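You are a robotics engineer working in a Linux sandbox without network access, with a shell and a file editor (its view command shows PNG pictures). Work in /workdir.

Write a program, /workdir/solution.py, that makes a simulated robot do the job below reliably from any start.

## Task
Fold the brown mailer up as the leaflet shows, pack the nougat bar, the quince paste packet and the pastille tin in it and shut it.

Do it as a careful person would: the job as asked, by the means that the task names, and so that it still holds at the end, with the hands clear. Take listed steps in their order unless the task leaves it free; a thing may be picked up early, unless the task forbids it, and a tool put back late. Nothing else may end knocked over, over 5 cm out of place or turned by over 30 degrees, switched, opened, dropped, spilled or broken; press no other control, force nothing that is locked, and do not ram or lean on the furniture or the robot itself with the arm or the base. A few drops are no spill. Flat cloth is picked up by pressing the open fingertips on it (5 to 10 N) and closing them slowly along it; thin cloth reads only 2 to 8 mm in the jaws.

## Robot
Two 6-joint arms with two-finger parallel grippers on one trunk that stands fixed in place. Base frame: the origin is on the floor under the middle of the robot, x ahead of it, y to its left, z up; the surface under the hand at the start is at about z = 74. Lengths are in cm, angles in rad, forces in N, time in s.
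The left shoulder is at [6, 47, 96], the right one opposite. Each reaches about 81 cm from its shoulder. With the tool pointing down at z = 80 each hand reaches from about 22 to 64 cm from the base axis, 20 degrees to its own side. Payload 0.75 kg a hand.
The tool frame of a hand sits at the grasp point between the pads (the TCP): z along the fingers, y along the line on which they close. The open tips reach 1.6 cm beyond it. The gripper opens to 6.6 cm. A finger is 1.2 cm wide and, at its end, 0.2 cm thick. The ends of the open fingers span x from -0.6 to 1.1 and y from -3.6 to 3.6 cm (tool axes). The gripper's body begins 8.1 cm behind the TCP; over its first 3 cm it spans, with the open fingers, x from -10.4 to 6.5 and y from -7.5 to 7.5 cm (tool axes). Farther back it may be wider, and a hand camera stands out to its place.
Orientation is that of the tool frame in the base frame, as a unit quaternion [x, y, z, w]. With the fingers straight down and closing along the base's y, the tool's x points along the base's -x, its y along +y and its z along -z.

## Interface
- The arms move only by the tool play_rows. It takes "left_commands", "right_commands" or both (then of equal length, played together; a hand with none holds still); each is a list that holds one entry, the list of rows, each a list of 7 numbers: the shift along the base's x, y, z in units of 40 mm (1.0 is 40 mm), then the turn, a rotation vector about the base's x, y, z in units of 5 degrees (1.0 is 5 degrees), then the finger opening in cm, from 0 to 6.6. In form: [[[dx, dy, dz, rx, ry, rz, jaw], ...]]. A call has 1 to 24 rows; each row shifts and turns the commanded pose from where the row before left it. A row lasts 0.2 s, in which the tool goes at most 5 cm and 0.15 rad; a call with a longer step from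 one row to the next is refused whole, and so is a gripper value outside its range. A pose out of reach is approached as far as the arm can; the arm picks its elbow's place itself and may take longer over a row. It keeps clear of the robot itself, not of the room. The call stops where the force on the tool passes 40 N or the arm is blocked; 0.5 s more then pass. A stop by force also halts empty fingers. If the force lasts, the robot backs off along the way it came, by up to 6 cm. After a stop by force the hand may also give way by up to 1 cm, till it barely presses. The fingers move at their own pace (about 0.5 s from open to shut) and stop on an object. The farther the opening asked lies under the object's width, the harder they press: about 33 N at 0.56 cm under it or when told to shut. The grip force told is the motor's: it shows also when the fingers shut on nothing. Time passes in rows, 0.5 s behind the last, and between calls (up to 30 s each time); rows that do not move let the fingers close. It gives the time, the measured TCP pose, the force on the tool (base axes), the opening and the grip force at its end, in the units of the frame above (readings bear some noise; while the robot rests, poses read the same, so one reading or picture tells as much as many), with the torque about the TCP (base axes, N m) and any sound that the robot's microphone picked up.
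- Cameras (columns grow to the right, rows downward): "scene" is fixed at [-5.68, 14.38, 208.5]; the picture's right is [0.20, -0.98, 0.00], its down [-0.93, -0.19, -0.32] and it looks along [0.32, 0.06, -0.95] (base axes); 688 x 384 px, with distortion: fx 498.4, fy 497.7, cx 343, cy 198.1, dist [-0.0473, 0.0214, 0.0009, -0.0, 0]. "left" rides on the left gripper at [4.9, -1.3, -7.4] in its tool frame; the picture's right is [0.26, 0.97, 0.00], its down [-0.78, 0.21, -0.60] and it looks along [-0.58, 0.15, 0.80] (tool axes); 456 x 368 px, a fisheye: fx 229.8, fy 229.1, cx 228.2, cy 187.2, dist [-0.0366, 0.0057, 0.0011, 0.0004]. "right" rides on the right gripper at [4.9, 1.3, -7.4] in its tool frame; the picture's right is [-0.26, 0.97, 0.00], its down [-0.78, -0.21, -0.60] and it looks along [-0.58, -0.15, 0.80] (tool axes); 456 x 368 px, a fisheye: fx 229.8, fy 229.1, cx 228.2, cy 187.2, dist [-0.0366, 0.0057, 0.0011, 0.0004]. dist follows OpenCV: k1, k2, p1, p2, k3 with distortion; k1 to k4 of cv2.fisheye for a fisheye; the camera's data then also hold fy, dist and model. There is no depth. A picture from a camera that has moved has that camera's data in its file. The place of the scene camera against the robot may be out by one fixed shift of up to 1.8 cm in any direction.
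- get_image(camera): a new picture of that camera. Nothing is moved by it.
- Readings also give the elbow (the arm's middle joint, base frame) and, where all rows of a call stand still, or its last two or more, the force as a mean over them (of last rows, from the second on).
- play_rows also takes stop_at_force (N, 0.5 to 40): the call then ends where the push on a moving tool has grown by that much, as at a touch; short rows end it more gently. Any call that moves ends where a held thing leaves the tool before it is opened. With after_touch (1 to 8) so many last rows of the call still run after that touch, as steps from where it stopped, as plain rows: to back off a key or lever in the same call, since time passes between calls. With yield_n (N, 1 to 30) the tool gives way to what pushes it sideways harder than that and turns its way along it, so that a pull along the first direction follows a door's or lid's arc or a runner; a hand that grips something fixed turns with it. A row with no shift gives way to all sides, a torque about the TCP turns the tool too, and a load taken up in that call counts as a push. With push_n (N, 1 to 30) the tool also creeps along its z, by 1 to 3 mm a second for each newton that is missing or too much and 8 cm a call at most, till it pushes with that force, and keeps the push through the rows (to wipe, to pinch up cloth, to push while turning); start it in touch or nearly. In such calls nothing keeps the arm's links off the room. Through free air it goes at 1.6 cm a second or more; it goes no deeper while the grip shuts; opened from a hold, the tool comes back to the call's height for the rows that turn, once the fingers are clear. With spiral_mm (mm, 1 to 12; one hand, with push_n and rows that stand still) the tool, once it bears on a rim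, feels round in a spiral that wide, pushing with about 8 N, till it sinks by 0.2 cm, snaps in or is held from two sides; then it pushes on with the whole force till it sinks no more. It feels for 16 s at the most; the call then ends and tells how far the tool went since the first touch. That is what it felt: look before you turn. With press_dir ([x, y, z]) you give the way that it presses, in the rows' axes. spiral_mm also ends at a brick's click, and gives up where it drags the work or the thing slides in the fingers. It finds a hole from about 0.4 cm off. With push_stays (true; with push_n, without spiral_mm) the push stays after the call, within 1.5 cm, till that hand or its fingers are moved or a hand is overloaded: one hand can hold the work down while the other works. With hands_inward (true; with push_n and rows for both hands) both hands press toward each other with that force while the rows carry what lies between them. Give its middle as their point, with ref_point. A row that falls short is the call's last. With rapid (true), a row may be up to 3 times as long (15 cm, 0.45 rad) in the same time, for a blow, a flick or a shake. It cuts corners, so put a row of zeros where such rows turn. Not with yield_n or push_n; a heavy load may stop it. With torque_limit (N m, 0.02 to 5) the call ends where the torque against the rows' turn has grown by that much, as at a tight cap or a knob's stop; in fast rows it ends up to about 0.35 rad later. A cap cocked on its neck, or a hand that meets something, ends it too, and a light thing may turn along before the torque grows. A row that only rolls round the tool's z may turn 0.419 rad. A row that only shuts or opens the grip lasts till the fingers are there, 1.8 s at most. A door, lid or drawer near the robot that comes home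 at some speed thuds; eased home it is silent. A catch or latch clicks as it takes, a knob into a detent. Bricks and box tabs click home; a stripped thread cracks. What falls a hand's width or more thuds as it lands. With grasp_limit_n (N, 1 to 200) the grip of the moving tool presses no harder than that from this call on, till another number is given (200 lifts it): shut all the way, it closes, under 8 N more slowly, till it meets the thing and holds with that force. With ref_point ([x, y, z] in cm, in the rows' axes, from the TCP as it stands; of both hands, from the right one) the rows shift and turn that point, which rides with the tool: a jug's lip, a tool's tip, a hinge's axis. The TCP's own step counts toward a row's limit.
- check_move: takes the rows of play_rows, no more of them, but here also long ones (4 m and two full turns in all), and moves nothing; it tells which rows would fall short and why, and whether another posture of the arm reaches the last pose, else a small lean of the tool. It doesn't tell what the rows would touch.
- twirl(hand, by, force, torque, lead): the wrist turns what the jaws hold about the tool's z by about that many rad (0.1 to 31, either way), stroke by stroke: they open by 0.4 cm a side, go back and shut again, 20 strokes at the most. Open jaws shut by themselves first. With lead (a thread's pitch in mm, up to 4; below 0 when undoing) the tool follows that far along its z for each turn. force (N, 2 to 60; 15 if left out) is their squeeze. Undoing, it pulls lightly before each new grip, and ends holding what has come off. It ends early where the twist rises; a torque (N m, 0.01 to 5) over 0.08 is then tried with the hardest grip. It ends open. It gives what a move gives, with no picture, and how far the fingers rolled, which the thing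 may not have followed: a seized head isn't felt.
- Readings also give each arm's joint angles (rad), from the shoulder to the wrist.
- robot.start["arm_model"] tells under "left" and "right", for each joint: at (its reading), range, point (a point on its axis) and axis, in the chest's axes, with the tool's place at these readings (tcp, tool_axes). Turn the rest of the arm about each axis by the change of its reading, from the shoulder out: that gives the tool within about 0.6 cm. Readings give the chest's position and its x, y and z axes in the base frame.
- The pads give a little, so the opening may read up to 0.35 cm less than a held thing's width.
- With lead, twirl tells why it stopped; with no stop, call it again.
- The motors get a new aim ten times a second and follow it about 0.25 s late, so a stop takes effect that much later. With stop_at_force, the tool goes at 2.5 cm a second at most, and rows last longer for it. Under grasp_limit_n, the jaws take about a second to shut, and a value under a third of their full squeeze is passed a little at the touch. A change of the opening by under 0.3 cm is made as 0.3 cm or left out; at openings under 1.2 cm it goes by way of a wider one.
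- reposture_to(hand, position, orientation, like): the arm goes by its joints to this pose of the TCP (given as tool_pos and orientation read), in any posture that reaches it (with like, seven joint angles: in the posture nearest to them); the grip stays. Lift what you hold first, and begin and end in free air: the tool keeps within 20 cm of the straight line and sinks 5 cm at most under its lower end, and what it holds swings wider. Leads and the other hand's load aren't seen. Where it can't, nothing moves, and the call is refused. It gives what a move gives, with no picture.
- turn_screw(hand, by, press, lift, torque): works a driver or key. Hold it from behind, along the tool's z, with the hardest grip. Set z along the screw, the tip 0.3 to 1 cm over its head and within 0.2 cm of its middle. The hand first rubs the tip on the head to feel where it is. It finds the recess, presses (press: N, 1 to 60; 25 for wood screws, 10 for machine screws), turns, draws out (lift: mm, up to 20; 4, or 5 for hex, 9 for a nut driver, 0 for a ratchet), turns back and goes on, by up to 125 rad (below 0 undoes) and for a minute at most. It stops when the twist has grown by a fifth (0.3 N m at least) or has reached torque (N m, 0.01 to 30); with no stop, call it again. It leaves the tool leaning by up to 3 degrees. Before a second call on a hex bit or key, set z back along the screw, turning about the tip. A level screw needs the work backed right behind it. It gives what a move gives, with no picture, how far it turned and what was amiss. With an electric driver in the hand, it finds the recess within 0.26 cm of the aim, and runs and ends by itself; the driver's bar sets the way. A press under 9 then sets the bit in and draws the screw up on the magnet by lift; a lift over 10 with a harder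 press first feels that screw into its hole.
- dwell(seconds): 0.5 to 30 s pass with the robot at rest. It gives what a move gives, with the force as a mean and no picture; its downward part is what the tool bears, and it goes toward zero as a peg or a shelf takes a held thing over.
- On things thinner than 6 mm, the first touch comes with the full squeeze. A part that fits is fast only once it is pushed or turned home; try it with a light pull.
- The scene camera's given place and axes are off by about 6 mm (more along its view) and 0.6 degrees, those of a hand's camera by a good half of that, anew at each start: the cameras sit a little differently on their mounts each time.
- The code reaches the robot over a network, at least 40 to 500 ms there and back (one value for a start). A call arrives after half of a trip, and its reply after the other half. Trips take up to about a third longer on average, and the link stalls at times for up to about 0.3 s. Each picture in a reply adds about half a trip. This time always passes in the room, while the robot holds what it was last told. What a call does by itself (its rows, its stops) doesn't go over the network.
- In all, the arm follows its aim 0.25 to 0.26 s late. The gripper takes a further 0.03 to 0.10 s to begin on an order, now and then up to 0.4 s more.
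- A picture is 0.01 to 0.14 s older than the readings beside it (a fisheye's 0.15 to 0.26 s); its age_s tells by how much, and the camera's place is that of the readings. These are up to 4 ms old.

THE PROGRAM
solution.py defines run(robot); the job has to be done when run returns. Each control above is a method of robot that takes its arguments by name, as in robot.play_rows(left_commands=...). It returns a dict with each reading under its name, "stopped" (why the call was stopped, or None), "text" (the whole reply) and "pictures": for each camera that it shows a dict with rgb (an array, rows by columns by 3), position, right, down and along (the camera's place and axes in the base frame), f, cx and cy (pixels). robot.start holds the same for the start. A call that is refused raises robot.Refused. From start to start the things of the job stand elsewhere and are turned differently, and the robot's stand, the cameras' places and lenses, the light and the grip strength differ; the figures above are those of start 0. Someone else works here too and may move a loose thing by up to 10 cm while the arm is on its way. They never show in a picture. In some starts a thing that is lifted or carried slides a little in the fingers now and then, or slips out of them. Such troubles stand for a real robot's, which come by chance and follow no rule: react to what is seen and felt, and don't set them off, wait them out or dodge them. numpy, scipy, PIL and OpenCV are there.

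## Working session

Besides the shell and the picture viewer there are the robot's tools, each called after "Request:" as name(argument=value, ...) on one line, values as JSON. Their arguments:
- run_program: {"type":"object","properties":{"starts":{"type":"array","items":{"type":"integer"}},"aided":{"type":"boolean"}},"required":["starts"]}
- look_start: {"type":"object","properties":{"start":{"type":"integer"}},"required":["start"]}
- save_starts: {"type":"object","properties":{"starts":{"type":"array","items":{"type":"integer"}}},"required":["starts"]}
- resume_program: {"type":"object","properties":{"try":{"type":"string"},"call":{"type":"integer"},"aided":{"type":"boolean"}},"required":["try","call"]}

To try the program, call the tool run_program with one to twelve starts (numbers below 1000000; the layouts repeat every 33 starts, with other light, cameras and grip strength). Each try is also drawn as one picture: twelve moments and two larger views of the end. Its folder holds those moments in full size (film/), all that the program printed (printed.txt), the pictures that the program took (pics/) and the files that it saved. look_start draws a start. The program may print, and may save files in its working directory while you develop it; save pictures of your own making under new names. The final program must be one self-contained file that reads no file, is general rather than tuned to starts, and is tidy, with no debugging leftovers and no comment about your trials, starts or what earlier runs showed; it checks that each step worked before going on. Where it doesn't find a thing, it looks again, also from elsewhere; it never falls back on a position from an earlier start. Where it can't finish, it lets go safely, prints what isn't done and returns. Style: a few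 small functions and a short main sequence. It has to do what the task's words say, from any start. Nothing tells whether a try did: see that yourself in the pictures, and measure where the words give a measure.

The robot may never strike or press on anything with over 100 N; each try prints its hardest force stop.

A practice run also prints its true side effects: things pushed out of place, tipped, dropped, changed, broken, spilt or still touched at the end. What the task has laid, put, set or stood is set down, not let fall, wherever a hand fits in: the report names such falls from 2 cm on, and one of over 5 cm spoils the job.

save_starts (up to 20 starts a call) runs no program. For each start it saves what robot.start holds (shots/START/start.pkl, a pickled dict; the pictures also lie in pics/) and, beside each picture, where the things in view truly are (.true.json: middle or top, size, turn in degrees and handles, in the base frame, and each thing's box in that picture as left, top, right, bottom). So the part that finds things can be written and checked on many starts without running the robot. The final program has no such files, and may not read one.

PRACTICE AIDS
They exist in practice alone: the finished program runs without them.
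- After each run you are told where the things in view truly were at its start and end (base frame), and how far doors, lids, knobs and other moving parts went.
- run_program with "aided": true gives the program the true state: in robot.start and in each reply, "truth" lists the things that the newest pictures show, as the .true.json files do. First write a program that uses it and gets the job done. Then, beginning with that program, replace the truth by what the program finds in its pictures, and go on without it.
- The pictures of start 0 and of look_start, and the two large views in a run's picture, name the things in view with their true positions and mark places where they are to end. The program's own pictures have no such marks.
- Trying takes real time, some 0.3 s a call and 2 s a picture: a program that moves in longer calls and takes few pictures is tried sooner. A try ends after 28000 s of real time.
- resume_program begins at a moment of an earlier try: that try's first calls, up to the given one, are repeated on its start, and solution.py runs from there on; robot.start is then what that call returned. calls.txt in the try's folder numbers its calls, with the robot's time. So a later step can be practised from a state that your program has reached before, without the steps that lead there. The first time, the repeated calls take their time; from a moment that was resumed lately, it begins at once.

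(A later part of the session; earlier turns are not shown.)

```bash
cd /workdir && ls && wc -l *.py && nproc
```

```text
build.py
cam.py
comp.py
dev.py
exp.py
exp2.py
exp_.py
fake.py
fing.py
fing2.py
fing3.py
fitfric.py
fitk.py
hands.py
jt.py
kin.py
l.sh
lg.sh
lib0.py
loc.py
log.txt
mk.py
mont.py
motion.py
parts
pics
pnp.py
prim.py
rq.py
runs
shots
sim.py
solution.py
start0
tmp
top.py
vision.py
vt.py
   719 build.py
    22 cam.py
    25 comp.py
    67 dev.py
   111 exp.py
    98 exp2.py
    98 exp_.py
    37 fake.py
    25 fing.py
    43 fing2.py
    11 fing3.py
    22 fitfric.py
    17 fitk.py
    96 hands.py
    15 jt.py
    25 kin.py
    80 lib0.py
    13 loc.py
     8 mk.py
    15 mont.py
   209 motion.py
    51 pnp.py
    36 prim.py
    10 rq.py
   170 sim.py
   722 solution.py
    12 top.py
   228 vision.py
    22 vt.py
  3007 total
2
```

```bash
cd /workdir && cat motion.py hands.py
```

```text
import numpy as np
import cv2
from scipy.optimize import least_squares
from scipy.spatial.transform import Rotation as Rot

X, Y, Z = np.eye(3)
HANDS = ('left', 'right')
JOINTS = [0, 1, 3, 4, 5, 6]                 # the readings list one joint that is fixed
TIP = np.array([0.4, 0.0, 1.55])            # middle of the fingers' ends, in tool axes
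SLACK = np.array([0.003, 0.016, 0.008, 0.002, 0.005, 0.002])   # lag of each joint by friction, rad


class Failed(Exception):
    pass


def unit(v):
    return np.asarray(v, float) / np.linalg.norm(v)


def turn(axis, deg):
    return cv2.Rodrigues(unit(axis) * np.radians(deg))[0]


def frame(z, y):
    z = unit(z)
    y = unit(y - z * np.dot(y, z))
    return np.column_stack([np.cross(y, z), y, z])


def rotvec(R):
    return Rot.from_matrix(R).as_rotvec()


class Arm:
    """Kinematics of one arm, and what it was last told."""

    def __init__(self, start, hand):
        model, chest = start['arm_model'][hand], np.array(start['chest position'])
        self.q0 = np.array(model['at'])[JOINTS]
        self.range = np.array(model['range'])[JOINTS]
        self.points = np.array(model['point'])[JOINTS] + chest
        self.axes = np.array([unit(model['axis'][j]) for j in JOINTS])
        self.cross = [np.cross(np.eye(3), a) for a in self.axes]
        self.R0 = Rot.from_matrix(np.array(model['tool_axes']).T).as_matrix()
        self.tip0 = np.array(model['tcp']) + chest + self.R0 @ TIP
        self.hand = hand
        self.zero = np.zeros(6)             # true joint angles less their readings
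        self.sag = np.zeros(6)              # command less reading, apart from friction
        self.way = np.zeros(6)              # the way each joint last turned
        self.crept = False                  # force control has shifted the command
        self.read(start)
        self.told = self.q.copy()
        self.aim = self.pose()
        self.jaw = min(6.6, self.opening)

    def read(self, reply):
        R = Rot.from_quat(reply[self.hand + '_orientation']).as_matrix()
        q = np.array(reply[self.hand + '_joint angles'])[JOINTS]
        self.q = self.ik(reply[self.hand + '_tool_pos'] + R @ TIP, R, q)[0] if abs(q[4]) > 0.3 else q
        self.opening = reply[self.hand + '_opening']
        self.force = np.array(reply[self.hand + '_force'])

    def fk(self, q):
        R, t, points, axes = np.eye(3), np.zeros(3), [], []
        for a, K, p, d in zip(self.axes, self.cross, self.points, q - self.q0):
            points.append(R @ p + t)
            axes.append(R @ a)
            step = np.eye(3) + np.sin(d) * K + (1 - np.cos(d)) * K @ K
            t, R = t + R @ (p - step @ p), R @ step
        tip, axes = R @ self.tip0 + t, np.array(axes)
        return tip, R @ self.R0, np.vstack([np.cross(axes, tip - np.array(points)).T, axes.T])

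    def ik(self, tip, R, q):
        for _ in range(60):
            p, S, J = self.fk(q)
            miss = np.r_[tip - p, 20 * rotvec(R @ S.T)]
            if np.abs(miss).max() < 2e-3:
                break
            J[3:] *= 20
            d = np.linalg.solve(J.T @ J + 0.05 * np.eye(6), J.T @ miss)
            q = q + d * min(1, 0.3 / np.abs(d).max())
        return q, np.abs(miss).max()

    def posture(self, tip, R):
        """Joint angles for a pose, with the wrist bent the usual way; None if it is out of reach."""
        for roll, spin in ((0, 0), (0, 2), (0, -2), (1.5, -1), (-1.5, 1)):
            q, miss = self.ik(tip, R, np.array([0.8 if self.hand == 'right' else -0.8, 0.5, 1.3, roll, 1.2, spin]))
            if q[4] < 0:
                q = q * [1, 1, 1, 1, -1, 1] + [0, 0, 0, np.pi, 0, np.pi]
            q = (q + np.pi) % (2 * np.pi) - np.pi
            if miss < 0.1 and self.allows(q, 0.03):
                return q
        return None

    def allows(self, q, margin=0):
        return np.all(q - self.zero > self.range[:, 0] + margin) and np.all(q - self.zero < self.range[:, 1] - margin)

    def pose(self):
        return self.fk(self.q + self.zero)[:2]

    def follow(self, shift):
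        """Book a shift of the command that force control has made."""
        tip, R, _ = self.fk(self.told)
        self.told, self.aim = self.ik(tip + shift, R, self.told)[0], (self.aim[0] + shift, self.aim[1])

    def commands(self, poses, lead=True):
        """Joint commands that lead the soft, rubbing joints through these true poses."""
        q, mark, out = self.q + self.zero, self.q + self.zero, []
        for tip, R, _ in poses:
            q, miss = self.ik(tip, R, q)
            if miss > 0.3 or not self.allows(q):
                raise Failed(f'the {self.hand} hand cannot reach {np.round(tip)} {miss:.1f} {q.round(2)}')
            moved = (np.abs(q - mark) > 0.003) & lead
            self.way = np.where(moved, np.sign(q - mark), self.way)
            mark = np.where(moved, q, mark)
            out.append((q - self.zero + self.sag + SLACK * self.way, self.way))
        return out


def spread(paths, step, angle):
    """Cut the hands' paths of (tip, R, jaw) into common steps."""
    n = max(map(len, paths.values()))
    paths = {h: p + [p[-1]] * (n - len(p)) for h, p in paths.items()}
    out = {h: [] for h in paths}
    for k in range(1, n):
        legs = {h: (p[k][0] - p[k - 1][0], rotvec(p[k][1] @ p[k - 1][1].T)) for h, p in paths.items()}
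        m = int(max(max(np.linalg.norm(d) / step, np.linalg.norm(w) / angle) for d, w in legs.values()) + 0.999) or 1
        for h, (d, w) in legs.items():
            tip, R, jaw = paths[h][k - 1]
            out[h] += [(tip + d * t, Rot.from_rotvec(w * t).as_matrix() @ R, jaw * (1 - t) + paths[h][k][2] * t)
                       for t in np.arange(1, m + 1) / m]
    return out


class Body:
    """Both arms, moved by the true poses of their fingertips."""

    def __init__(self, robot):
        self.robot = robot
        self.arm = {h: Arm(robot.start, h) for h in HANDS}
        self.heard = ''

    def note(self, reply):
        for arm in self.arm.values():
            arm.read(reply)
        self.heard += reply['text']

    def move(self, paths, step=2.5, angle=0.11, rest=0, free=False, lead=True, **force):
        """Take each hand through its waypoints (tip, R, jaw); None or a missing item stays as it was."""
        full = {}
        for h, path in paths.items():
            full[h] = [(*self.arm[h].aim, self.arm[h].jaw)]
            for point in path:
                point = tuple(point) + (None,) * (3 - len(point))
                full[h].append(tuple(a if b is None else b for a, b in zip(full[h][-1], point)))
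        poses = {h: p + p[-1:] * rest for h, p in spread(full, step, angle).items()}
        plan = {h: self.arm[h].commands(p, lead) for h, p in poses.items()}
        before = {h: self.arm[h].q for h in paths}
        rows = {h: self.rows(self.arm[h], plan[h], poses[h]) for h in paths}
        for k in range(0, len(next(iter(rows.values()))), 24):
            reply = self.robot.play_rows(**{h + '_commands': [r[k:k + 24]] for h, r in rows.items()}, **force)
            self.note(reply)
            if reply['stopped'] or 'out of reach' in reply['text']:
                for h in paths:
                    arm = self.arm[h]
                    arm.told, arm.aim, arm.way = arm.q.copy(), arm.pose(), np.zeros(6)
                    arm.crept = False
                print('STOP', reply['stopped'] or [v for k, v in reply.items() if 'reach' in k])
                return False
        for h in paths:
            arm = self.arm[h]
            arm.told, arm.aim, arm.jaw = plan[h][-1][0], poses[h][-1][:2], poses[h][-1][2]
            off = arm.pose()[0] - arm.aim[0]
            if 'push_n' in force:
                arm.follow(unit(force['press_dir']) * (off @ unit(force['press_dir'])))
                arm.crept = True
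            elif free and arm.crept:
                arm.follow(off)
                arm.crept = False
            elif free:
                lag = arm.told - arm.q
                sliding = (arm.q - before[h]) * arm.way > 0.002
                arm.sag = np.where(sliding, lag - SLACK * arm.way, np.clip(arm.sag, lag - SLACK, lag + SLACK))
        return True

    def swing(self, hand, tip, R):
        """Waypoints to a pose by way of the joints, so that the wrist turns the way it can."""
        arm = self.arm[hand]
        q0, q1 = arm.q + arm.zero, arm.posture(tip, R)
        if q1 is None:
            raise Failed(f'the {hand} hand cannot reach {np.round(tip)}')
        path = []
        for t in np.linspace(0, 1, int(np.abs(q1 - q0).max() / 0.1) + 2)[1:]:
            p, S, _ = arm.fk(q0 + t * (q1 - q0))
            path.append((np.r_[p[:2], max(p[2], arm.aim[0][2] * (1 - t) + tip[2] * t)], S))
        return path

    @staticmethod
    def rows(arm, plan, poses):
        rows, (p0, R0, _) = [], arm.fk(arm.told)
        for (q, _), (_, _, jaw) in zip(plan, poses):
            p, R, _ = arm.fk(q)
            shift, spin = (p - R @ TIP) - (p0 - R0 @ TIP), rotvec(R @ R0.T)
            cut = min(1, 4.9 / (np.linalg.norm(shift) + 1e-9), 0.148 / (np.linalg.norm(spin) + 1e-9))
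            rows.append([float(v) for v in (*shift * cut / 4, *np.degrees(spin) * cut / 5, np.clip(jaw, 0, 6.6))])
            R1 = Rot.from_rotvec(spin * cut).as_matrix() @ R0
            p0, R0 = p0 - R0 @ TIP + shift * cut + R1 @ TIP, R1
        return rows
SIDE = {'left': -1, 'right': 1}
OTHER = {'left': 'right', 'right': 'left'}


def tool(lean, tilt, eye=-Y):
    """Tool axes: the fingers lean `tilt` degrees off the vertical toward `lean`, the camera is on the side `eye`."""
    z = unit([*lean, 0]) * np.sin(np.radians(tilt)) - Z * np.cos(np.radians(tilt))
    return frame(z, np.cross(z, eye))


def polar(r, deg):
    return r * np.array([np.cos(np.radians(deg)), np.sin(np.radians(deg))])


def finger(point, R, jaw, side):
    """The waypoint that puts the tip of the finger toward `side` on a point."""
    return np.asarray(point, float) - R[:, 1] * np.sign(R[:, 1] @ side) * jaw / 2, R, jaw


class Hands(Body):
    """Moves in the mailer's frame. Points are given for the right hand, and mirrored for the left."""

    def __init__(self, robot):
        super().__init__(robot)
        self.x = unknown()
        for hand, arm in self.arm.items():
            self.x[hand + ' mount'] = camera_mount([View(hand, robot.start['pictures'][hand], arm)])

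    def axes(self, hand):
        return turn(Z, self.x['pose'][3]) * [SIDE[hand], 1, 1]

    def at(self, hand):
        return (self.arm[hand].pose()[0] - self.x['pose'][:3]) @ self.axes(hand)

    def aim(self, hand):
        return (self.arm[hand].aim[0] - self.x['pose'][:3]) @ self.axes(hand)

    def placed(self, hand, path):
        B, out = self.axes(hand), []
        for p, R, jaw in (tuple(w) + (None,) * (3 - len(w)) for w in path):
            out.append((None if p is None else self.x['pose'][:3] + B @ p,
                        None if R is None else B @ R * [1, SIDE[hand], 1], jaw))
        return out

    def go(self, hand, *path, **how):
        if 'press_dir' in how:
            how['press_dir'] = [float(v) for v in self.axes(hand) @ how['press_dir']]
        return self.move({hand: self.placed(hand, path)}, **how)

    def fly(self, hand, first, *path):
        """A quick move through free air."""
        tip, R, jaw = self.placed(hand, [first])[0]
        way = [(*w, jaw) for w in self.swing(hand, tip, R)] + self.placed(hand, path)
        return self.move({hand: way}, step=4, angle=0.14, free=True)

    def view(self, camera):
        return View(camera, self.picture(camera), self.arm.get(camera))

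    def picture(self, camera):
        return self.robot.get_image(camera=camera)['pictures'][camera]

    def look(self, *hands, creases={}):
        """Find the mailer again: roughly from above, then closely with these hands' cameras."""
        views = [self.view(c) for c in ('scene', *hands)]
        self.x, _ = fit(views[:1], self.x, {'pose': [2, 2, 0.001, 6]}, (12, 7, 4, 2.5))
        self.x, support = fit(views, self.x, {'pose': [0.5, 0.5, 0.001, 1.5], **creases}, (8, 4, 2.5))
        return support

    def calibrate(self):
        """Find the joints' offsets from pictures of the flat blank."""
        views = []
        for point, R in (((13, -3, 12), tool((-1, 0), 5)), ((17, 6, 7), tool((-1, 0), 40)),
                         ((14, 0, 10), tool((-1, 0.5), 15, (1, 0, 0)))):
            self.move({h: [(*w, 6.6) for w in self.swing(h, *self.placed(h, [(point, R)])[0][:2])] for h in HANDS},
                      step=4, angle=0.14, rest=1, free=True)
            views += [self.view(h) for h in HANDS]
        for hand in HANDS:
            self.x[hand + ' mount'] = camera_mount([v for v in views if v.name == hand])
        self.x, support = fit(views, self.x, {'pose': [1, 1, 0.001, 2], 'left joints': 0.03, 'right joints': 0.03},
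                              (30, 20, 12, 6, 3, 2.5))
        for hand, arm in self.arm.items():
            arm.zero = self.x[hand + ' joints']
            arm.aim = arm.pose()
        self.x, _ = fit([self.view('scene')], self.x, {'scene': [1.3, 1.3, 1.3, 0.01, 0.01, 0.01]}, (16, 10, 6, 3, 2.5))
        return support

    def hold(self, hand, u, v, R, jaw=0, force=13):
        """Press the card on the table with the fingertips, and keep it so."""
        self.fly(hand, ((u, v, 9), R, jaw))
        self.go(hand, ((u, v, 0.7),), free=True, rest=1)
        self.go(hand, (None,), rest=6, push_n=force, press_dir=-Z, push_stays=True)

    def up(self, hand, by=(0, 0, 9)):
        start = self.aim(hand)
        self.go(hand, (start + 3 * unit(by),), step=0.7, free=True)
        self.go(hand, (np.r_[start[:2], self.aim(hand)[2] - 3 * unit(by)[2]] + by,), free=True)
```

```bash
cd /workdir && cat vision.py dev.py mk.py
```

```text
TABLE = 74.0
CARD = 0.27


def panels():
    """The blank's panels as (parent, outline), in cm with u to the right and v toward the lid.

    Outlines run anticlockwise and begin with their crease."""
    found = {
        'base': (None, [(-9.33, -5.65), (9.33, -5.65), (9.33, 5.65), (-9.33, 5.65)]),
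        'front': ('base', [(9, -5.65), (-9, -5.65), (-9, -12.1), (9, -12.1)]),
        'back': ('base', [(-9, 5.65), (9, 5.65), (9, 12.14), (-9, 12.14)]),
        'lid': ('back', [(-8.25, 12.14), (8.25, 12.14), (8.25, 23.1), (-8.25, 23.1)]),
        'tuck': ('lid', [(-7.85, 23.1), (7.85, 23.1), (7.75, 27.6), (7.1, 28.7), (5.9, 29.15), (-5.9, 29.15),
                         (-7.1, 28.7), (-7.75, 27.6)])}
    ear = [(9, 12.0), (9, 6.0), (14.35, 6.05), (14.35, 10.35), (12.2, 11.7)]
    half = {
        'outer': ('base', [(9.33, 5.8), (9.33, -5.8), (15.84, -5.8), (15.84, 5.8)]),
        'top': ('outer', [(15.84, 5.45), (15.84, -5.45), (16.5, -5.45), (16.5, 5.45)]),
        'inner': ('top', [(16.5, 5.4), (16.5, -5.4), (22.92, -5.1), (22.92, 5.1)]),
        'front ear': ('front', [(u, -v) for u, v in ear[1::-1] + ear[:1:-1]]),
        'back ear': ('back', ear),
        'wing': ('lid', [(8.25, 22.65), (8.25, 12.55), (9.5, 12.7), (10.6, 13.3), (11.9, 14.3), (13, 15.7),
                         (13.9, 17.1), (13.9, 20.6)])}
    for name, (parent, outline) in half.items():
        mirrored = [(-u, v) for u, v in outline[1::-1] + outline[:1:-1]]
        for side, points in (('right ', outline), ('left ', mirrored)):
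            found[side + name] = (side + parent if parent in half else parent, points)
    return {name: (parent, np.array(points, float)) for name, (parent, points) in found.items()}


PANELS = panels()
CREASES = list(PANELS)[1:]


def rim(outline, gap=0.5):
    """Points along an outline, with the outward normal at each."""
    points, normals = [], []
    for a, b in zip(outline, np.roll(outline, -1, 0)):
        n = max(1, int(np.linalg.norm(b - a) / gap))
        t = unit(b - a)
        points += [(*(a + (b - a) * (k + 0.5) / n), 0) for k in range(n)]
        normals += [(t[1], -t[0], 0)] * n
    return np.array(points), np.array(normals)


RIMS = {name: rim(outline) for name, (_, outline) in PANELS.items()}


def fold(x):
    """Where each panel lies, as (R, t) for points of the flat blank, given the pose and the creases in x."""
    u, v, z, yaw = x['pose']
    place = {'base': (turn(Z, yaw), np.array([u, v, z]))}
    for name in CREASES:
        parent, outline = PANELS[name]
        R, t = place[parent]
        hinge, bend = np.array([*outline[0], CARD / 2]), turn([*(outline[1] - outline[0]), 0], x[name])
        place[name] = R @ bend, t + R @ (hinge - bend @ hinge)
    return place


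def cast(place, eye, points):
    """The first panel on the way from the eye to each point: how far (1 is at the point), and its normal."""
    near, normal = np.full(len(points), np.inf), np.zeros((len(points), 3))
    for name, (R, t) in place.items():
        outline = PANELS[name][1]
        origin, rays = (eye - t) @ R, (points - eye) @ R
        far = (CARD / 2 - origin[2]) / (rays[:, 2] + 1e-12)
        hits = origin[:2] + rays[:, :2] * far[:, None]
        edges = np.roll(outline, -1, 0) - outline
        inward = np.c_[-edges[:, 1], edges[:, 0]] / np.linalg.norm(edges, axis=1)[:, None]
        first = np.all(hits @ inward.T > (outline * inward).sum(1) - 0.12, axis=1) & (far > 0) & (far < near)
        near[first], normal[first] = far[first], R[:, 2]
    return near, normal


class View:
    """One picture, with the readings that place its camera."""

    def __init__(self, name, picture, arm=None):
        self.name, self.data, self.arm = name, picture, arm
        self.at = np.array(picture['position'], float)
        self.axes = np.array([picture[k] for k in ('right', 'down', 'along')], float).T
        self.rgb = cv2.GaussianBlur(np.asarray(picture['rgb'], np.float32), (0, 0), 0.7)
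        self.light = self.rgb.mean(-1)
        self.warm = (self.rgb[..., 0] - self.rgb[..., 2]) / (self.rgb.sum(-1) + 15)
        if arm:
            self.q, self.opening = arm.q, arm.opening
            tip, R, _ = arm.fk(arm.q)
            self.at, self.axes = (self.at - tip) @ R, R.T @ self.axes

    def camera(self, x):
        """The camera's place and axes in the base frame."""
        if not self.arm:
            return self.at + x['scene'][:3], Rot.from_rotvec(x['scene'][3:]).as_matrix() @ self.axes
        tip, R, _ = self.arm.fk(self.q + x[self.name + ' joints'])
        return tip + R @ (self.at + x[self.name + ' mount']), R @ self.axes

    def project(self, camera, points):
        a, b, depth = np.moveaxis((points - camera[0]) @ camera[1], -1, 0)
        k = self.data['dist']
        if self.data['model'] == 'fisheye':
            r = np.hypot(a, b) + 1e-9
            t = np.arctan2(r, depth)
            scale = t * np.polyval([k[3], k[2], k[1], k[0], 1], t * t) / r
            a, b = a * scale, b * scale
        else:
            a, b = a / depth, b / depth
            r2 = a * a + b * b
            scale = np.polyval([k[4], k[1], k[0], 1], r2)
            a, b = (a * scale + 2 * k[2] * a * b + k[3] * (r2 + 2 * a * a),
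                    b * scale + 2 * k[3] * a * b + k[2] * (r2 + 2 * b * b))
        return np.stack([a * self.data['f'] + self.data['cx'], b * self.data['fy'] + self.data['cy']], -1)

    def across(self, camera, points, along, outward):
        """The pixels of points on an edge, and the edge's outward normal in the picture."""
        pixels = self.project(camera, points)
        t = self.project(camera, points + 0.05 * along) - pixels
        normal = t[:, ::-1] * [1, -1] / (np.linalg.norm(t, axis=1)[:, None] + 1e-9)
        out = ((self.project(camera, points + 0.05 * outward) - pixels) * normal).sum(1)
        return pixels, normal * np.where(out < 0, -1, 1)[:, None]

    def profiles(self, image, pixels, normal, reach):
        """The image just inside and just outside of each place up to `reach` pixels across an edge."""
        steps = np.arange(-reach - 1.5, reach + 1.6, 0.5)
        grid = (pixels[:, None] + normal[:, None] * steps[:, None]).astype(np.float32)
        values = cv2.remap(image, grid[..., 0], grid[..., 1], cv2.INTER_LINEAR)
        return steps[3:-3], values[:, :-6], values[:, 6:]


def finger_edges(opening):
    """Points on the outline of the two fingers' ends from TIP, the way along it and the way out of it."""
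    found = []
    for s in (-1, 1):
        near, far = (np.array([x, s * (opening / 2 - 0.07), 1.35]) - TIP for x in (0.98, -0.04))
        for p, along, out, span in ((far, near - far, (0, -s, 1), np.linspace(0.2, 0.8, 7)),
                                    (near, (0.18, s * 0.5, -1), (1, s, 0), np.linspace(0.3, 3, 9)),
                                    (far, (-0.35, s * 0.09, -1), (-1, -s, 0), np.linspace(0.3, 3, 9))):
            found += [(p + np.array(along) * t, along, out) for t in span]
    return np.array(found, float).transpose(1, 0, 2)


def camera_mount(views):
    """How far a hand's camera sits off its stated place, from where the open fingers show."""
    shift = np.zeros(3)
    for reach in (24, 16, 10, 5, 3):
        found = []
        for view in views:
            points, along, out = finger_edges(view.opening)
            pixels, normal = view.across((view.at + shift, view.axes), points, along, out)
            steps, inside, outside = view.profiles(view.light, pixels, normal, reach)
            step = (outside - inside) / (outside + inside + 60)
            good = step.max(1) > 0.05
            found.append((view, points[good], (pixels + normal * steps[step.argmax(1), None])[good], normal[good]))

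        def misses(s):
            return np.concatenate([((v.project((v.at + s, v.axes), p) - seen) * n).sum(1) for v, p, seen, n in found] + [s])
        shift = least_squares(misses, shift, loss='cauchy', f_scale=max(0.6, reach / 5)).x
    return shift


def card_edges(view, x, reach, names=PANELS):
    """Match the panels' edges that should show with steps of colour or shade in the picture.

    Gives for each edge point its panel, its place on the blank, the matched pixel, the normal there and a weight."""
    place, camera = fold(x), view.camera(x)
    which = np.concatenate([[list(PANELS).index(n)] * len(RIMS[n][0]) for n in names])
    flat, out = (np.vstack([RIMS[n][k] for n in names]) for k in (0, 1))
    R, t = (np.array([place[n][k] for n in PANELS])[which] for k in (0, 1))
    out, face = np.einsum('nij,nj->ni', R, out), R[:, :, 2]
    sight = np.einsum('nij,nj->ni', R, flat) + t - camera[0]
    flat[:, 2] = CARD * (((sight * out).sum(1) > 0) == ((sight * face).sum(1) < 0))
    points = np.einsum('nij,nj->ni', R, flat) + t
    along, distance = np.cross(face, out), np.linalg.norm(sight, axis=1)
    aside = np.cross(sight, along)
    aside *= (np.sign((aside * out).sum(1)) / np.linalg.norm(aside, axis=1))[:, None]
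    pixels, normal = view.across(camera, points, along, aside)
    behind, other = cast(place, camera[0], points + aside * 0.4)
    hidden = (1 - cast(place, camera[0], points + aside * 0.2)[0]) * distance > 0.8
    free, stepped = np.isinf(behind), np.abs((other * face).sum(1)) < 0.87
    steps, inside, outside = view.profiles(view.warm, pixels, normal, reach)
    _, lit, beyond = view.profiles(view.light, pixels, normal, reach)
    card = (inside > 0.07) & (inside < 0.33) & (lit > 25)
    colour = (inside - outside) / 0.05 * (outside < 0.11) * (beyond > 0.62 * lit)
    shade = np.abs(lit - beyond) / (lit + beyond + 10) / 0.04 * (outside > 0.07) * (outside < 0.33)
    score = np.where(free[:, None], colour, shade) * card
    best = (np.minimum(score, 4 + 0.1 * score) * (1 - 0.3 * (steps / reach) ** 2)).argmax(1)
    shown = ~hidden & (free | stepped) & (view.profiles(view.light, pixels, normal, 0)[1][:, 0] > 12)
    weight = (score[np.arange(len(best)), best] > 1) * np.where(free, 1, 0.4)
    return [a[shown] for a in (which, flat, pixels + normal * steps[best, None], normal, weight)]


def fit(views, x, spread, reaches=(14, 8, 4, 2.5)):
    """Adjust the entries of x that `spread` names, with their uncertainties, till the model lies on the pictures.

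    Gives the new x and the number of edge points that agree with it."""
    sizes = np.cumsum([np.size(x[k]) for k in spread])[:-1]
    scale = np.concatenate([np.broadcast_to(s, np.size(x[k])) for k, s in spread.items()])

    def state(d):
        return {**x, **{k: x[k] + part.reshape(np.shape(x[k])) for k, part in zip(spread, np.split(d * scale, sizes))}}

    def misses(d):
        y = state(d)
        place = fold(y)
        R, t = (np.array([place[n][k] for n in PANELS]) for k in (0, 1))
        return np.concatenate([((view.project(view.camera(y), np.einsum('nij,nj->ni', R[which], flat) + t[which])
                                 - seen) * normal).sum(1) for view, (which, flat, seen, normal, _) in found])

    d = np.zeros(len(scale))
    for reach in reaches:
        found = [(view, card_edges(view, state(d), reach)) for view in views]
        weight = np.concatenate([edges[4] for _, edges in found])
        miss = misses(d)
        J = np.array([(misses(d + step) - miss) / 0.01 for step in np.eye(len(d)) * 0.01]).T
        start, width = d, reach
        for _ in range(12):
            width = max(0.8, reach / 6, width * 0.7)
            trust = 0.15 * weight / (1 + ((miss + J @ (d - start)) / width) ** 2) ** 2 / width
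            d = np.linalg.solve(J.T * trust @ J + np.eye(len(d)), J.T * trust @ (J @ start - miss))
    return state(d), int(((np.abs(misses(d)) < 1.5) & (weight > 0)).sum())


def unknown():
    x = {name: 0.0 for name in CREASES}
    for hand in HANDS:
        x.update({hand + ' joints': np.zeros(6), hand + ' mount': np.zeros(3)})
    return {**x, 'scene': np.zeros(6), 'pose': np.array([0, 0, TABLE, 0.0])}
import builtins, pickle, copy, base64, zlib
np.set_printoptions(suppress=True,precision=2,linewidth=200)
LOCAL='PAR' in globals()
LOG=open('log.txt','w')
def print(*a):
    builtins.print(*a,file=LOG,flush=True)
    if globals().get('ECHO'): builtins.print(*a)
SHORT={'front':'F','back':'B','lid':'lid','tuck':'tuck'}
for s_,S_ in (('left','L'),('right','R')):
    for a_,b_ in (('outer','o'),('top','t'),('inner','i'),('front ear','fe'),('back ear','be'),('wing','w')): SHORT[s_+' '+a_]=S_+b_
def crease_name(n): return n[13:].replace('wall top','top').replace(' wall','').replace(' flap','').replace('lid wing','wing')
def devify(Base):
  class Dev(Base):
    def __init__(s,robot):
        s.truth={}; s.fresh=set(); s.t=0; s.calls=0; s.shots=[]; s.marks={}; s.stops=0; s.take(robot.start); s.model={k:robot.start.get(k) for k in robot.start if k not in('pictures','truth')}; super().__init__(robot)
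    def take(s,rep):
        s.fresh=set()
        for t in rep.get('truth',[]) or []: s.truth[t['name']]=t; s.fresh.add(t['name'])
    def note(s,rep):
        super().note(rep); s.last={k:np.array(v) for k,v in rep.items() if k.endswith('torque')}; s.take(rep); s.t=rep['time_s']; s.calls+=1
        x=[l for l in rep['text'].split('\n') if l and not l.startswith(('left_','right_','chest','time_s','left joints','right joints','stopped','stops so far','left hand out','right hand out','scene','picture'))]
        if x: print('TEXT',x)
    def move(s,*a,**k):
        ok=super().move(*a,**k); s.stops+=(not ok)
        if s.stops>globals().get('STOPS',3): raise Failed('too many stops')
        return ok
    def ang(s): return {crease_name(n):t['now'] for n,t in s.truth.items() if 'now' in t}
    def pose(s): m=s.truth['brown mailer']; return np.array([*m['centre'][:2],74,m['yaw']])
    def cheat(s): s.x.update(s.ang())
    def picture(s,c):
        rep=s.robot.get_image(camera=c); s.calls+=1; s.take(rep)
        return rep['pictures'][c]
    def view(s,c):
        v=super().view(c)
        if not LOCAL:
            s.shots.append(dict(cam=c,pic={**v.data,'rgb':cv2.imencode('.png',np.asarray(v.data['rgb']))[1]},q=getattr(v,'q',None),opening=getattr(v,'opening',None),x=dict(s.x),ang=s.ang(),fresh={crease_name(n) for n in s.fresh},truth=dict(s.truth),t=s.t,tag=getattr(s,'tag','')))
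        return v
    def mark(s,name):
        d={k:v for k,v in s.__dict__.items() if k not in('robot','arm','shots','marks')}; d['heard']=''
        s.marks[name]=copy.deepcopy(dict(job=d,arm={h:a.__dict__ for h,a in s.arm.items()})); print('==',name,'call',s.calls,'t',s.t)
        if LOCAL: s.robot.store(name,s.marks[name])
    @classmethod
    def restore(cls,robot,mark):
        s=cls.__new__(cls); s.__dict__.update(mark['job']); s.robot=robot; s.shots=[]; s.marks={}; s.arm={}; s.stops=0
        for h,d in mark['arm'].items(): s.arm[h]=Arm.__new__(Arm); s.arm[h].__dict__.update(d)
        return s
    def dump(s): pickle.dump(dict(model=s.model,shots=s.shots),open('views.pkl','wb')); pickle.dump(s.marks,open('marks.pkl','wb'))
    def state(s):
        m=s.truth.get('brown mailer')
        if not m: return ''
        d=(s.x['pose']-s.pose()-s.bias)[[0,1,3]]
        return f"box{d.round(1)}{'t%.0f'%m['tilt'] if m['tilt']>.5 else ''} "+' '.join(f"{SHORT[crease_name(n)]}={t['now']:.0f}{'' if n in s.fresh else '?'}" for n,t in s.truth.items() if 'now' in t and abs(t['now'])>1.5)
    def show(s,tag,h,snap=True,**kw):
        a=s.arm[h]; s.tag=tag
        print(tag,h[0],s.at(h).round(1),'e',(s.at(h)-s.aim(h)).round(1),'F',(a.force@s.axes(h)).round(),s.state())
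        if snap and LOCAL: s.robot.snap(tag,**kw)
  return Dev
def play(Job,robot,STEPS):
    R=globals().get('RESUME'); names=[n for n,_ in STEPS]; last=globals().get('LAST') or names[-1]
    b=Job.restore(robot,R[1]) if R else Job(robot)
    try:
        for name,step in STEPS[names.index(R[0]) if R else 0:names.index(last)+1]: b.mark(name); step(b)
        b.mark((names+['end'])[names.index(last)+1])
    except Failed as e: print('FAILED',e)
    except Exception:
        import traceback; print(traceback.format_exc())
    finally: print('time',b.t); b.dump()
"""python mk.py [RUN STEP] [to=STEP] [NAME=val]: write solution.py (dev build), to be resumed from that run's mark"""
import sys,pickle,base64,zlib
a=[x for x in sys.argv[1:] if '=' not in x]; kw=dict(x.split('=') for x in sys.argv[1:] if '=' in x)
src='\n\n'.join(open(p).read() for p in open('parts').read().split())+f"\nLAST={kw.pop('to',None)!r}\n"+''.join(f'{k}={v}\n' for k,v in kw.items())
if a:
    m=pickle.load(open(f'runs/{a[0]}/marks.pkl','rb'))[a[1]]; print('resume at call',m['job']['calls'],'t',m['job']['t'])
    src+=f"RESUME={a[1]!r},pickle.loads(zlib.decompress(base64.b64decode({base64.b64encode(zlib.compress(pickle.dumps(m)))!r})))\n"
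open('solution.py','w').write(src)
```

```bash
cd /workdir && cat exp.py
```

```text
FLAT={**dict.fromkeys(CREASES,0.0),'pose':np.zeros(4)}
def ramp(a,*knots): return [np.interp(a,[k[0] for k in knots],[k[i] for k in knots]) for i in range(1,len(knots[0]))]
def riding(panel,point,R,jaw,angles):
    S,t=fold({**FLAT,**angles})[panel]; return S@point+t,S@R,jaw
class Job(devify(Hands)):
    bias=np.zeros(4)
    def see(s,*cams):
        if not LOCAL: s.picture('scene')
        s.cheat(); n=s.look(*cams); d=s.x['pose']-s.pose()-s.bias; print('  look',n,d[[0,1,3]])
        if np.abs(d[:2]).max()>.6 or abs(d[3])>2.5: s.x['pose']=s.pose()+s.bias; print('  LOST')
    def peek(s):
        if not LOCAL: s.view('scene')
    def both(s,make,**how): return s.move({h:s.placed(h,make(h)) for h in HANDS},**how)
    def drag(s,goal):
        R=tool((-1,0.35),18); s.move({h:[(*w,0) for w in s.swing(h,*s.placed(h,[((14,0,7),R)])[0][:2])] for h in HANDS},step=4,angle=.14,free=True)
        s.both(lambda h:[((14,0,0.5),)],free=True,rest=1); s.both(lambda h:[(None,)],rest=6,push_n=4,press_dir=[0,0,-1]); s.show('press','left',False)
        start=s.x['pose']; path={h:[] for h in HANDS}
        for t in np.linspace(0,1,6)[1:]:
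            s.x['pose']=start+t*(goal-start)
            for h in HANDS: path[h]+=s.placed(h,[((14,0,0.35),R)])
        s.move(path,step=1.2,rest=1,push_n=3,press_dir=[0,0,-1]); s.show('dragged','left'); s.show('dragged','right',False)
        s.both(lambda h:[((14,0,4),)],step=1,free=True); s.both(lambda h:[((15,0,10),None,6.6)],free=True); s.see(*HANDS)
    def scoop(s,h,hinge,out,L,lean,jaw,name,to,variants):
        for n,(tilt,N,dz,din) in enumerate(variants):
            R=lean(tilt); W=lambda r,z:finger(np.r_[np.add(hinge,r*out[:2]),z],R,jaw,out)
            if n==0: s.fly(h,W(L+1,6),W(L+.8,1.2)); s.see(h)
            else: s.x['pose']=s.pose()+s.bias
            s.go(h,W(L+.8,1.2),W(L+.5,.3),step=.8,free=True); s.go(h,(None,),rest=3,push_n=2,press_dir=-Z); s.show(f'down {tilt,N,dz,din}',h,False)
            s.go(h,(s.aim(h)-din*out+dz*Z,),step=.25,rest=1); s.show('in',h,False); p=s.aim(h); H=polar(L,to)[1]
            way=[(p,)]*4+[(p+(z+1.8)*Z-out*(L-np.sqrt(L*L-max(0,z)**2)),) for z in np.r_[np.linspace(-1.8,0,7)[1:],np.linspace(0,H,15)[1:]]]
            s.go(h,*way,step=1,lead=False,**(dict(push_n=N,press_dir=-out) if N else {})); s.show('rise',h,False)
            LOCAL and s.robot.snap('scooped'); p=s.at(h)
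            s.go(h,(p+1.5*out,),step=.7,free=True); s.go(h,W(L+1.2,max(2.5,H)),W(L+1.2,2.5),step=1.5,free=True); s.show('off',h,False); A=s.ang()
            if A[name]+(A[h+' top']+2*A[h+' outer'] if 'inner' in name else 0)>7: s.see(h); return
        raise Failed('scoop')
VAR=[(23,5,-.1,.75),(12,5,-.1,.75),(23,3,-.1,.6),(4,5,-.1,.75),(12,3,-.1,.6),(23,0,-.1,1.2),(23,6.5,-.3,.75)]
def variants(b,k=0):
    i=b.__dict__.setdefault('seed',int(abs(b.bias[3])*1e4))+k; return [VAR[(i+j)%len(VAR)] for j in range(6)]
def place(b):
    print('calib',b.calibrate(),b.x['pose']-b.pose(),np.degrees(b.x['left joints']),np.degrees(b.x['right joints'])); b.bias=b.x['pose']-b.pose()
    shift(b,43,0,-76)
def shift(b,x,y=0,yaw=-91.):
    goal=np.array([x,y,74,yaw])
    for _ in range(3):
        d=np.abs(b.x['pose']-goal)
        if d[0]<.8 and d[1]<2.5 and d[3]<3: break
        b.drag(goal)
def stand(b,h,u,v,R,jaw=6.6,force=16):
    b.hold(h,u,v,R,jaw,force); b.show('hold',h,False); R0=b.arm[h].pose()[1]
    def say(t): S=b.axes(h).T@b.arm[h].pose()[1]; print('  ',t,'level',np.degrees(S[2,1]).round(2),'z',b.at(h)[2].round(3),'F',b.arm[h].force@b.axes(h),'T',np.round(b.last[h+'_torque']@b.axes(h),2) if not LOCAL else '')
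    say('pressed')
    if not LOCAL:
        if globals().get('ROCK'):
            for a in(4,2,0,-2,-4,-2,0,2,4,0): b.go(h,(None,turn(R[:,0],a)@R),rest=4,push_n=force,press_dir=-Z,lead=False); say(f'rock {a}')
        for _ in range(2): b.go(h,(None,),rest=8,push_n=force,press_dir=-Z,yield_n=2,push_stays=True); say('yield')
def front(b):
    h='right'; U=5.5; b.hold('left',1,2.3,tool((-1,0),33,-Y),0,17); b.show('hold','left',False)
    b.scoop(h,(U,-5.65),-Y,6.45,lambda t:tool((0,1),t,-X),6.6,'front',35,variants(b))
    def W(a):
        r,low,tilt,pitch,jaw=ramp(a,(45,6.45,1.2,23,0,6.6),(70,5.6,.3,23,5,5),(110,5,0,20,15,3),(150,5,0,15,20,3),(190,5,0,10,20,3)); p=polar(r,a)+polar(.135,a-90)-[0,low]
        return finger((U,-5.65-p[0],p[1]+.135),turn(Y,pitch)@tool((0,1),tilt,-X),jaw,-Y)
    a0=20; b.go(h,finger((U,-12.9,1.0),tool((0,1),23,-X),6.6,-Y),free=True)
    for a1 in(128,58,128,'dwell',58):
        if a1=='dwell': b.note(b.robot.dwell(seconds=1 if LOCAL else 15)); b.peek(); b.show('dwelt',h); continue
        b.go(h,*[W(a) for a in np.linspace(a0,a1,9)],step=1.2,rest=1); b.peek(); b.show(f'front {a1}',h); a0=a1
    b.up(h); b.up('left'); b.see(*HANDS); b.show('out',h)
def lid_pose(back,jaw=None,off=0):
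    u,v,lid,wing,rise,pitch,gap=ramp(back,(0,11.3,18.6,0,38,38,-3,2.5),(20,11.3,18.6,3,30,30,8,2),(50,10.6,17.5,4,25,25,24,2),(85,10,15.8,5,25,15,30,2),(115,10,15.5,5,25,0,30,2),(145,10,15.2,5,22,-12,30,2),(175,10,15.2,-10,20,-20,30,2))
    R=turn(Z,pitch)@tool((-1,0),90,Y); jaw=gap if jaw is None else jaw; A={'back':back,'lid':lid}
    p=riding('right wing',np.array([u,v,0]),R,0,{**A,'right wing':wing})[0]; S=fold({**FLAT,**A,'right wing':rise})['right wing'][0]; R=S@R
    return p-off*R[:,2]+S[:,2]*min(jaw,gap)/2,R,jaw
def wing(b):
    h='right'; shift(b,35.5); b.hold('left',7,16,tool((-1,0),25)); b.show('hold','left',False)
    b.scoop(h,(8.25,18.6),X,5.65,lambda t:tool((-1,0),t+12),4,'right wing',40,variants(b,1))
def carry(b,h,a0,*to):
    for a1 in to:
        if a1>a0>130 and (b.at(h)-b.aim(h))[2]>1: continue
        b.go(h,*[lid_pose(a) for a in np.linspace(a0,a1,6)[1:]],step=1.2,rest=1); b.peek(); b.show(f'back {a1}',h); a0=a1
def back(b):
    h='right'; b.up('left',(3,-4,9)); b.hold('left',5.5,-2,tool((-1,0),28,X),0,15); b.show('hold','left',False)
    R=lid_pose(0)[1]; W=lambda u,z:finger((u,18.6,z),R,4,X)
    b.go(h,((17,17,9),),free=True); b.fly(h,W(17,6),W(15.2,1.5)); b.see(h); b.go(h,W(15,.7),step=1,free=True); b.go(h,W(12,.6),step=.8); b.show('under',h); b.go(h,lid_pose(0),step=.6); b.show('under',h)
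    carry(b,h,0,30,60,85,48)
def over(b):
    h='right'; b.up('left',(4,0,9)); stand(b,'left',19,0,tool((-1,0),28,-X))
    carry(b,h,48,90,120,135,145,155,120,75)
    b.go(h,lid_pose(75,3),lid_pose(75,3,9),free=True); b.up('left'); b.see(*HANDS); b.show('out',h)
def ears(b,h,ws=(1,-1)):
    for w in ws:
        R=tool((-1,0),52)
        def W(a,z=2.2): p=polar(3.6,a)+polar(.7,a-90)*(1 if a<60 else .5); return (9+p[0],w*(5.65-p[1]),z),R,0
        b.fly(h,((19,w*8.5,7),R,0),((16.5,w*8.5,2.5),)); b.go(h,((12.6,w*8.2,2.2),),free=True); a0=0
        for a1 in(60,110,150):
            b.go(h,*[W(a) for a in np.linspace(a0,a1,6)],step=.8,rest=1); b.show(f'ear {a1}',h,at=(5,0,3),zoom=1.4); a0=a1
        b.go(h,*[W(a) for a in(120,90)],((14,w*2.5,2.5),),((19,w*2.5,6),),step=1.2); b.see(h); b.show('out',h,at=(5,0,3),zoom=1.4)
def rears(b): b.hold('left',2,0,tool((-1,.2),30,Y)); ears(b,'right')
def side(b,h):
    b.scoop(h,(16.3,0),X,6.62,lambda t:tool((-1,0),t),4,h+' inner',60,variants(b,2))
def tips(P,Q):
    d=np.subtract(Q,P); return (P[0]+d[0]/2,0,P[1]+d[1]/2),tool((-1,0),np.degrees(np.arctan2(-d[1],d[0]))),np.hypot(*d)
ROLL=[((19,2.3),(19.9,1.1)),((16.3,5.2),(17.9,2.1)),((12.6,7.4),(14.1,3.3)),((10,8.1),(11.7,4.2)),((7.2,8.4),(10.1,4.9)),((5.4,6.6),(9.7,4.6)),((5.6,4.3),(9.7,3.4)),((6.9,3),(9.6,2.8)),((8,2.6),(9.5,2.6))]
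def roll(b,h):
    kw=dict(eye=(9,-24,26),at=(10*SIDE[h],0,4),zoom=1.3)
    b.go(h,tips((25,4),(25.9,2.8)),tips((23,2.2),(23.9,1)),step=1,free=True)
    for P,Q in ROLL: b.go(h,tips(P,Q),step=.5); b.show('roll',h,**kw)
    b.go(h,(None,None,0),rest=4); b.show('pinch',h,**kw); print('opening',b.arm[h].opening)
    b.go(h,(None,None,4),rest=2); b.show('open',h,**kw); b.up(h); b.view(h); b.view('scene'); b.show('out',h)
STEPS=[('place',place),('front',front),('wing',wing),('back',back),('over',over),('rears',rears),('rside',lambda b:side(b,'right')),('rroll',lambda b:roll(b,'right'))]
class Start(Job):
    def __init__(s,robot): super().__init__(robot); s.x['pose']=s.pose()
def run(robot): play(Start,robot,STEPS)
```

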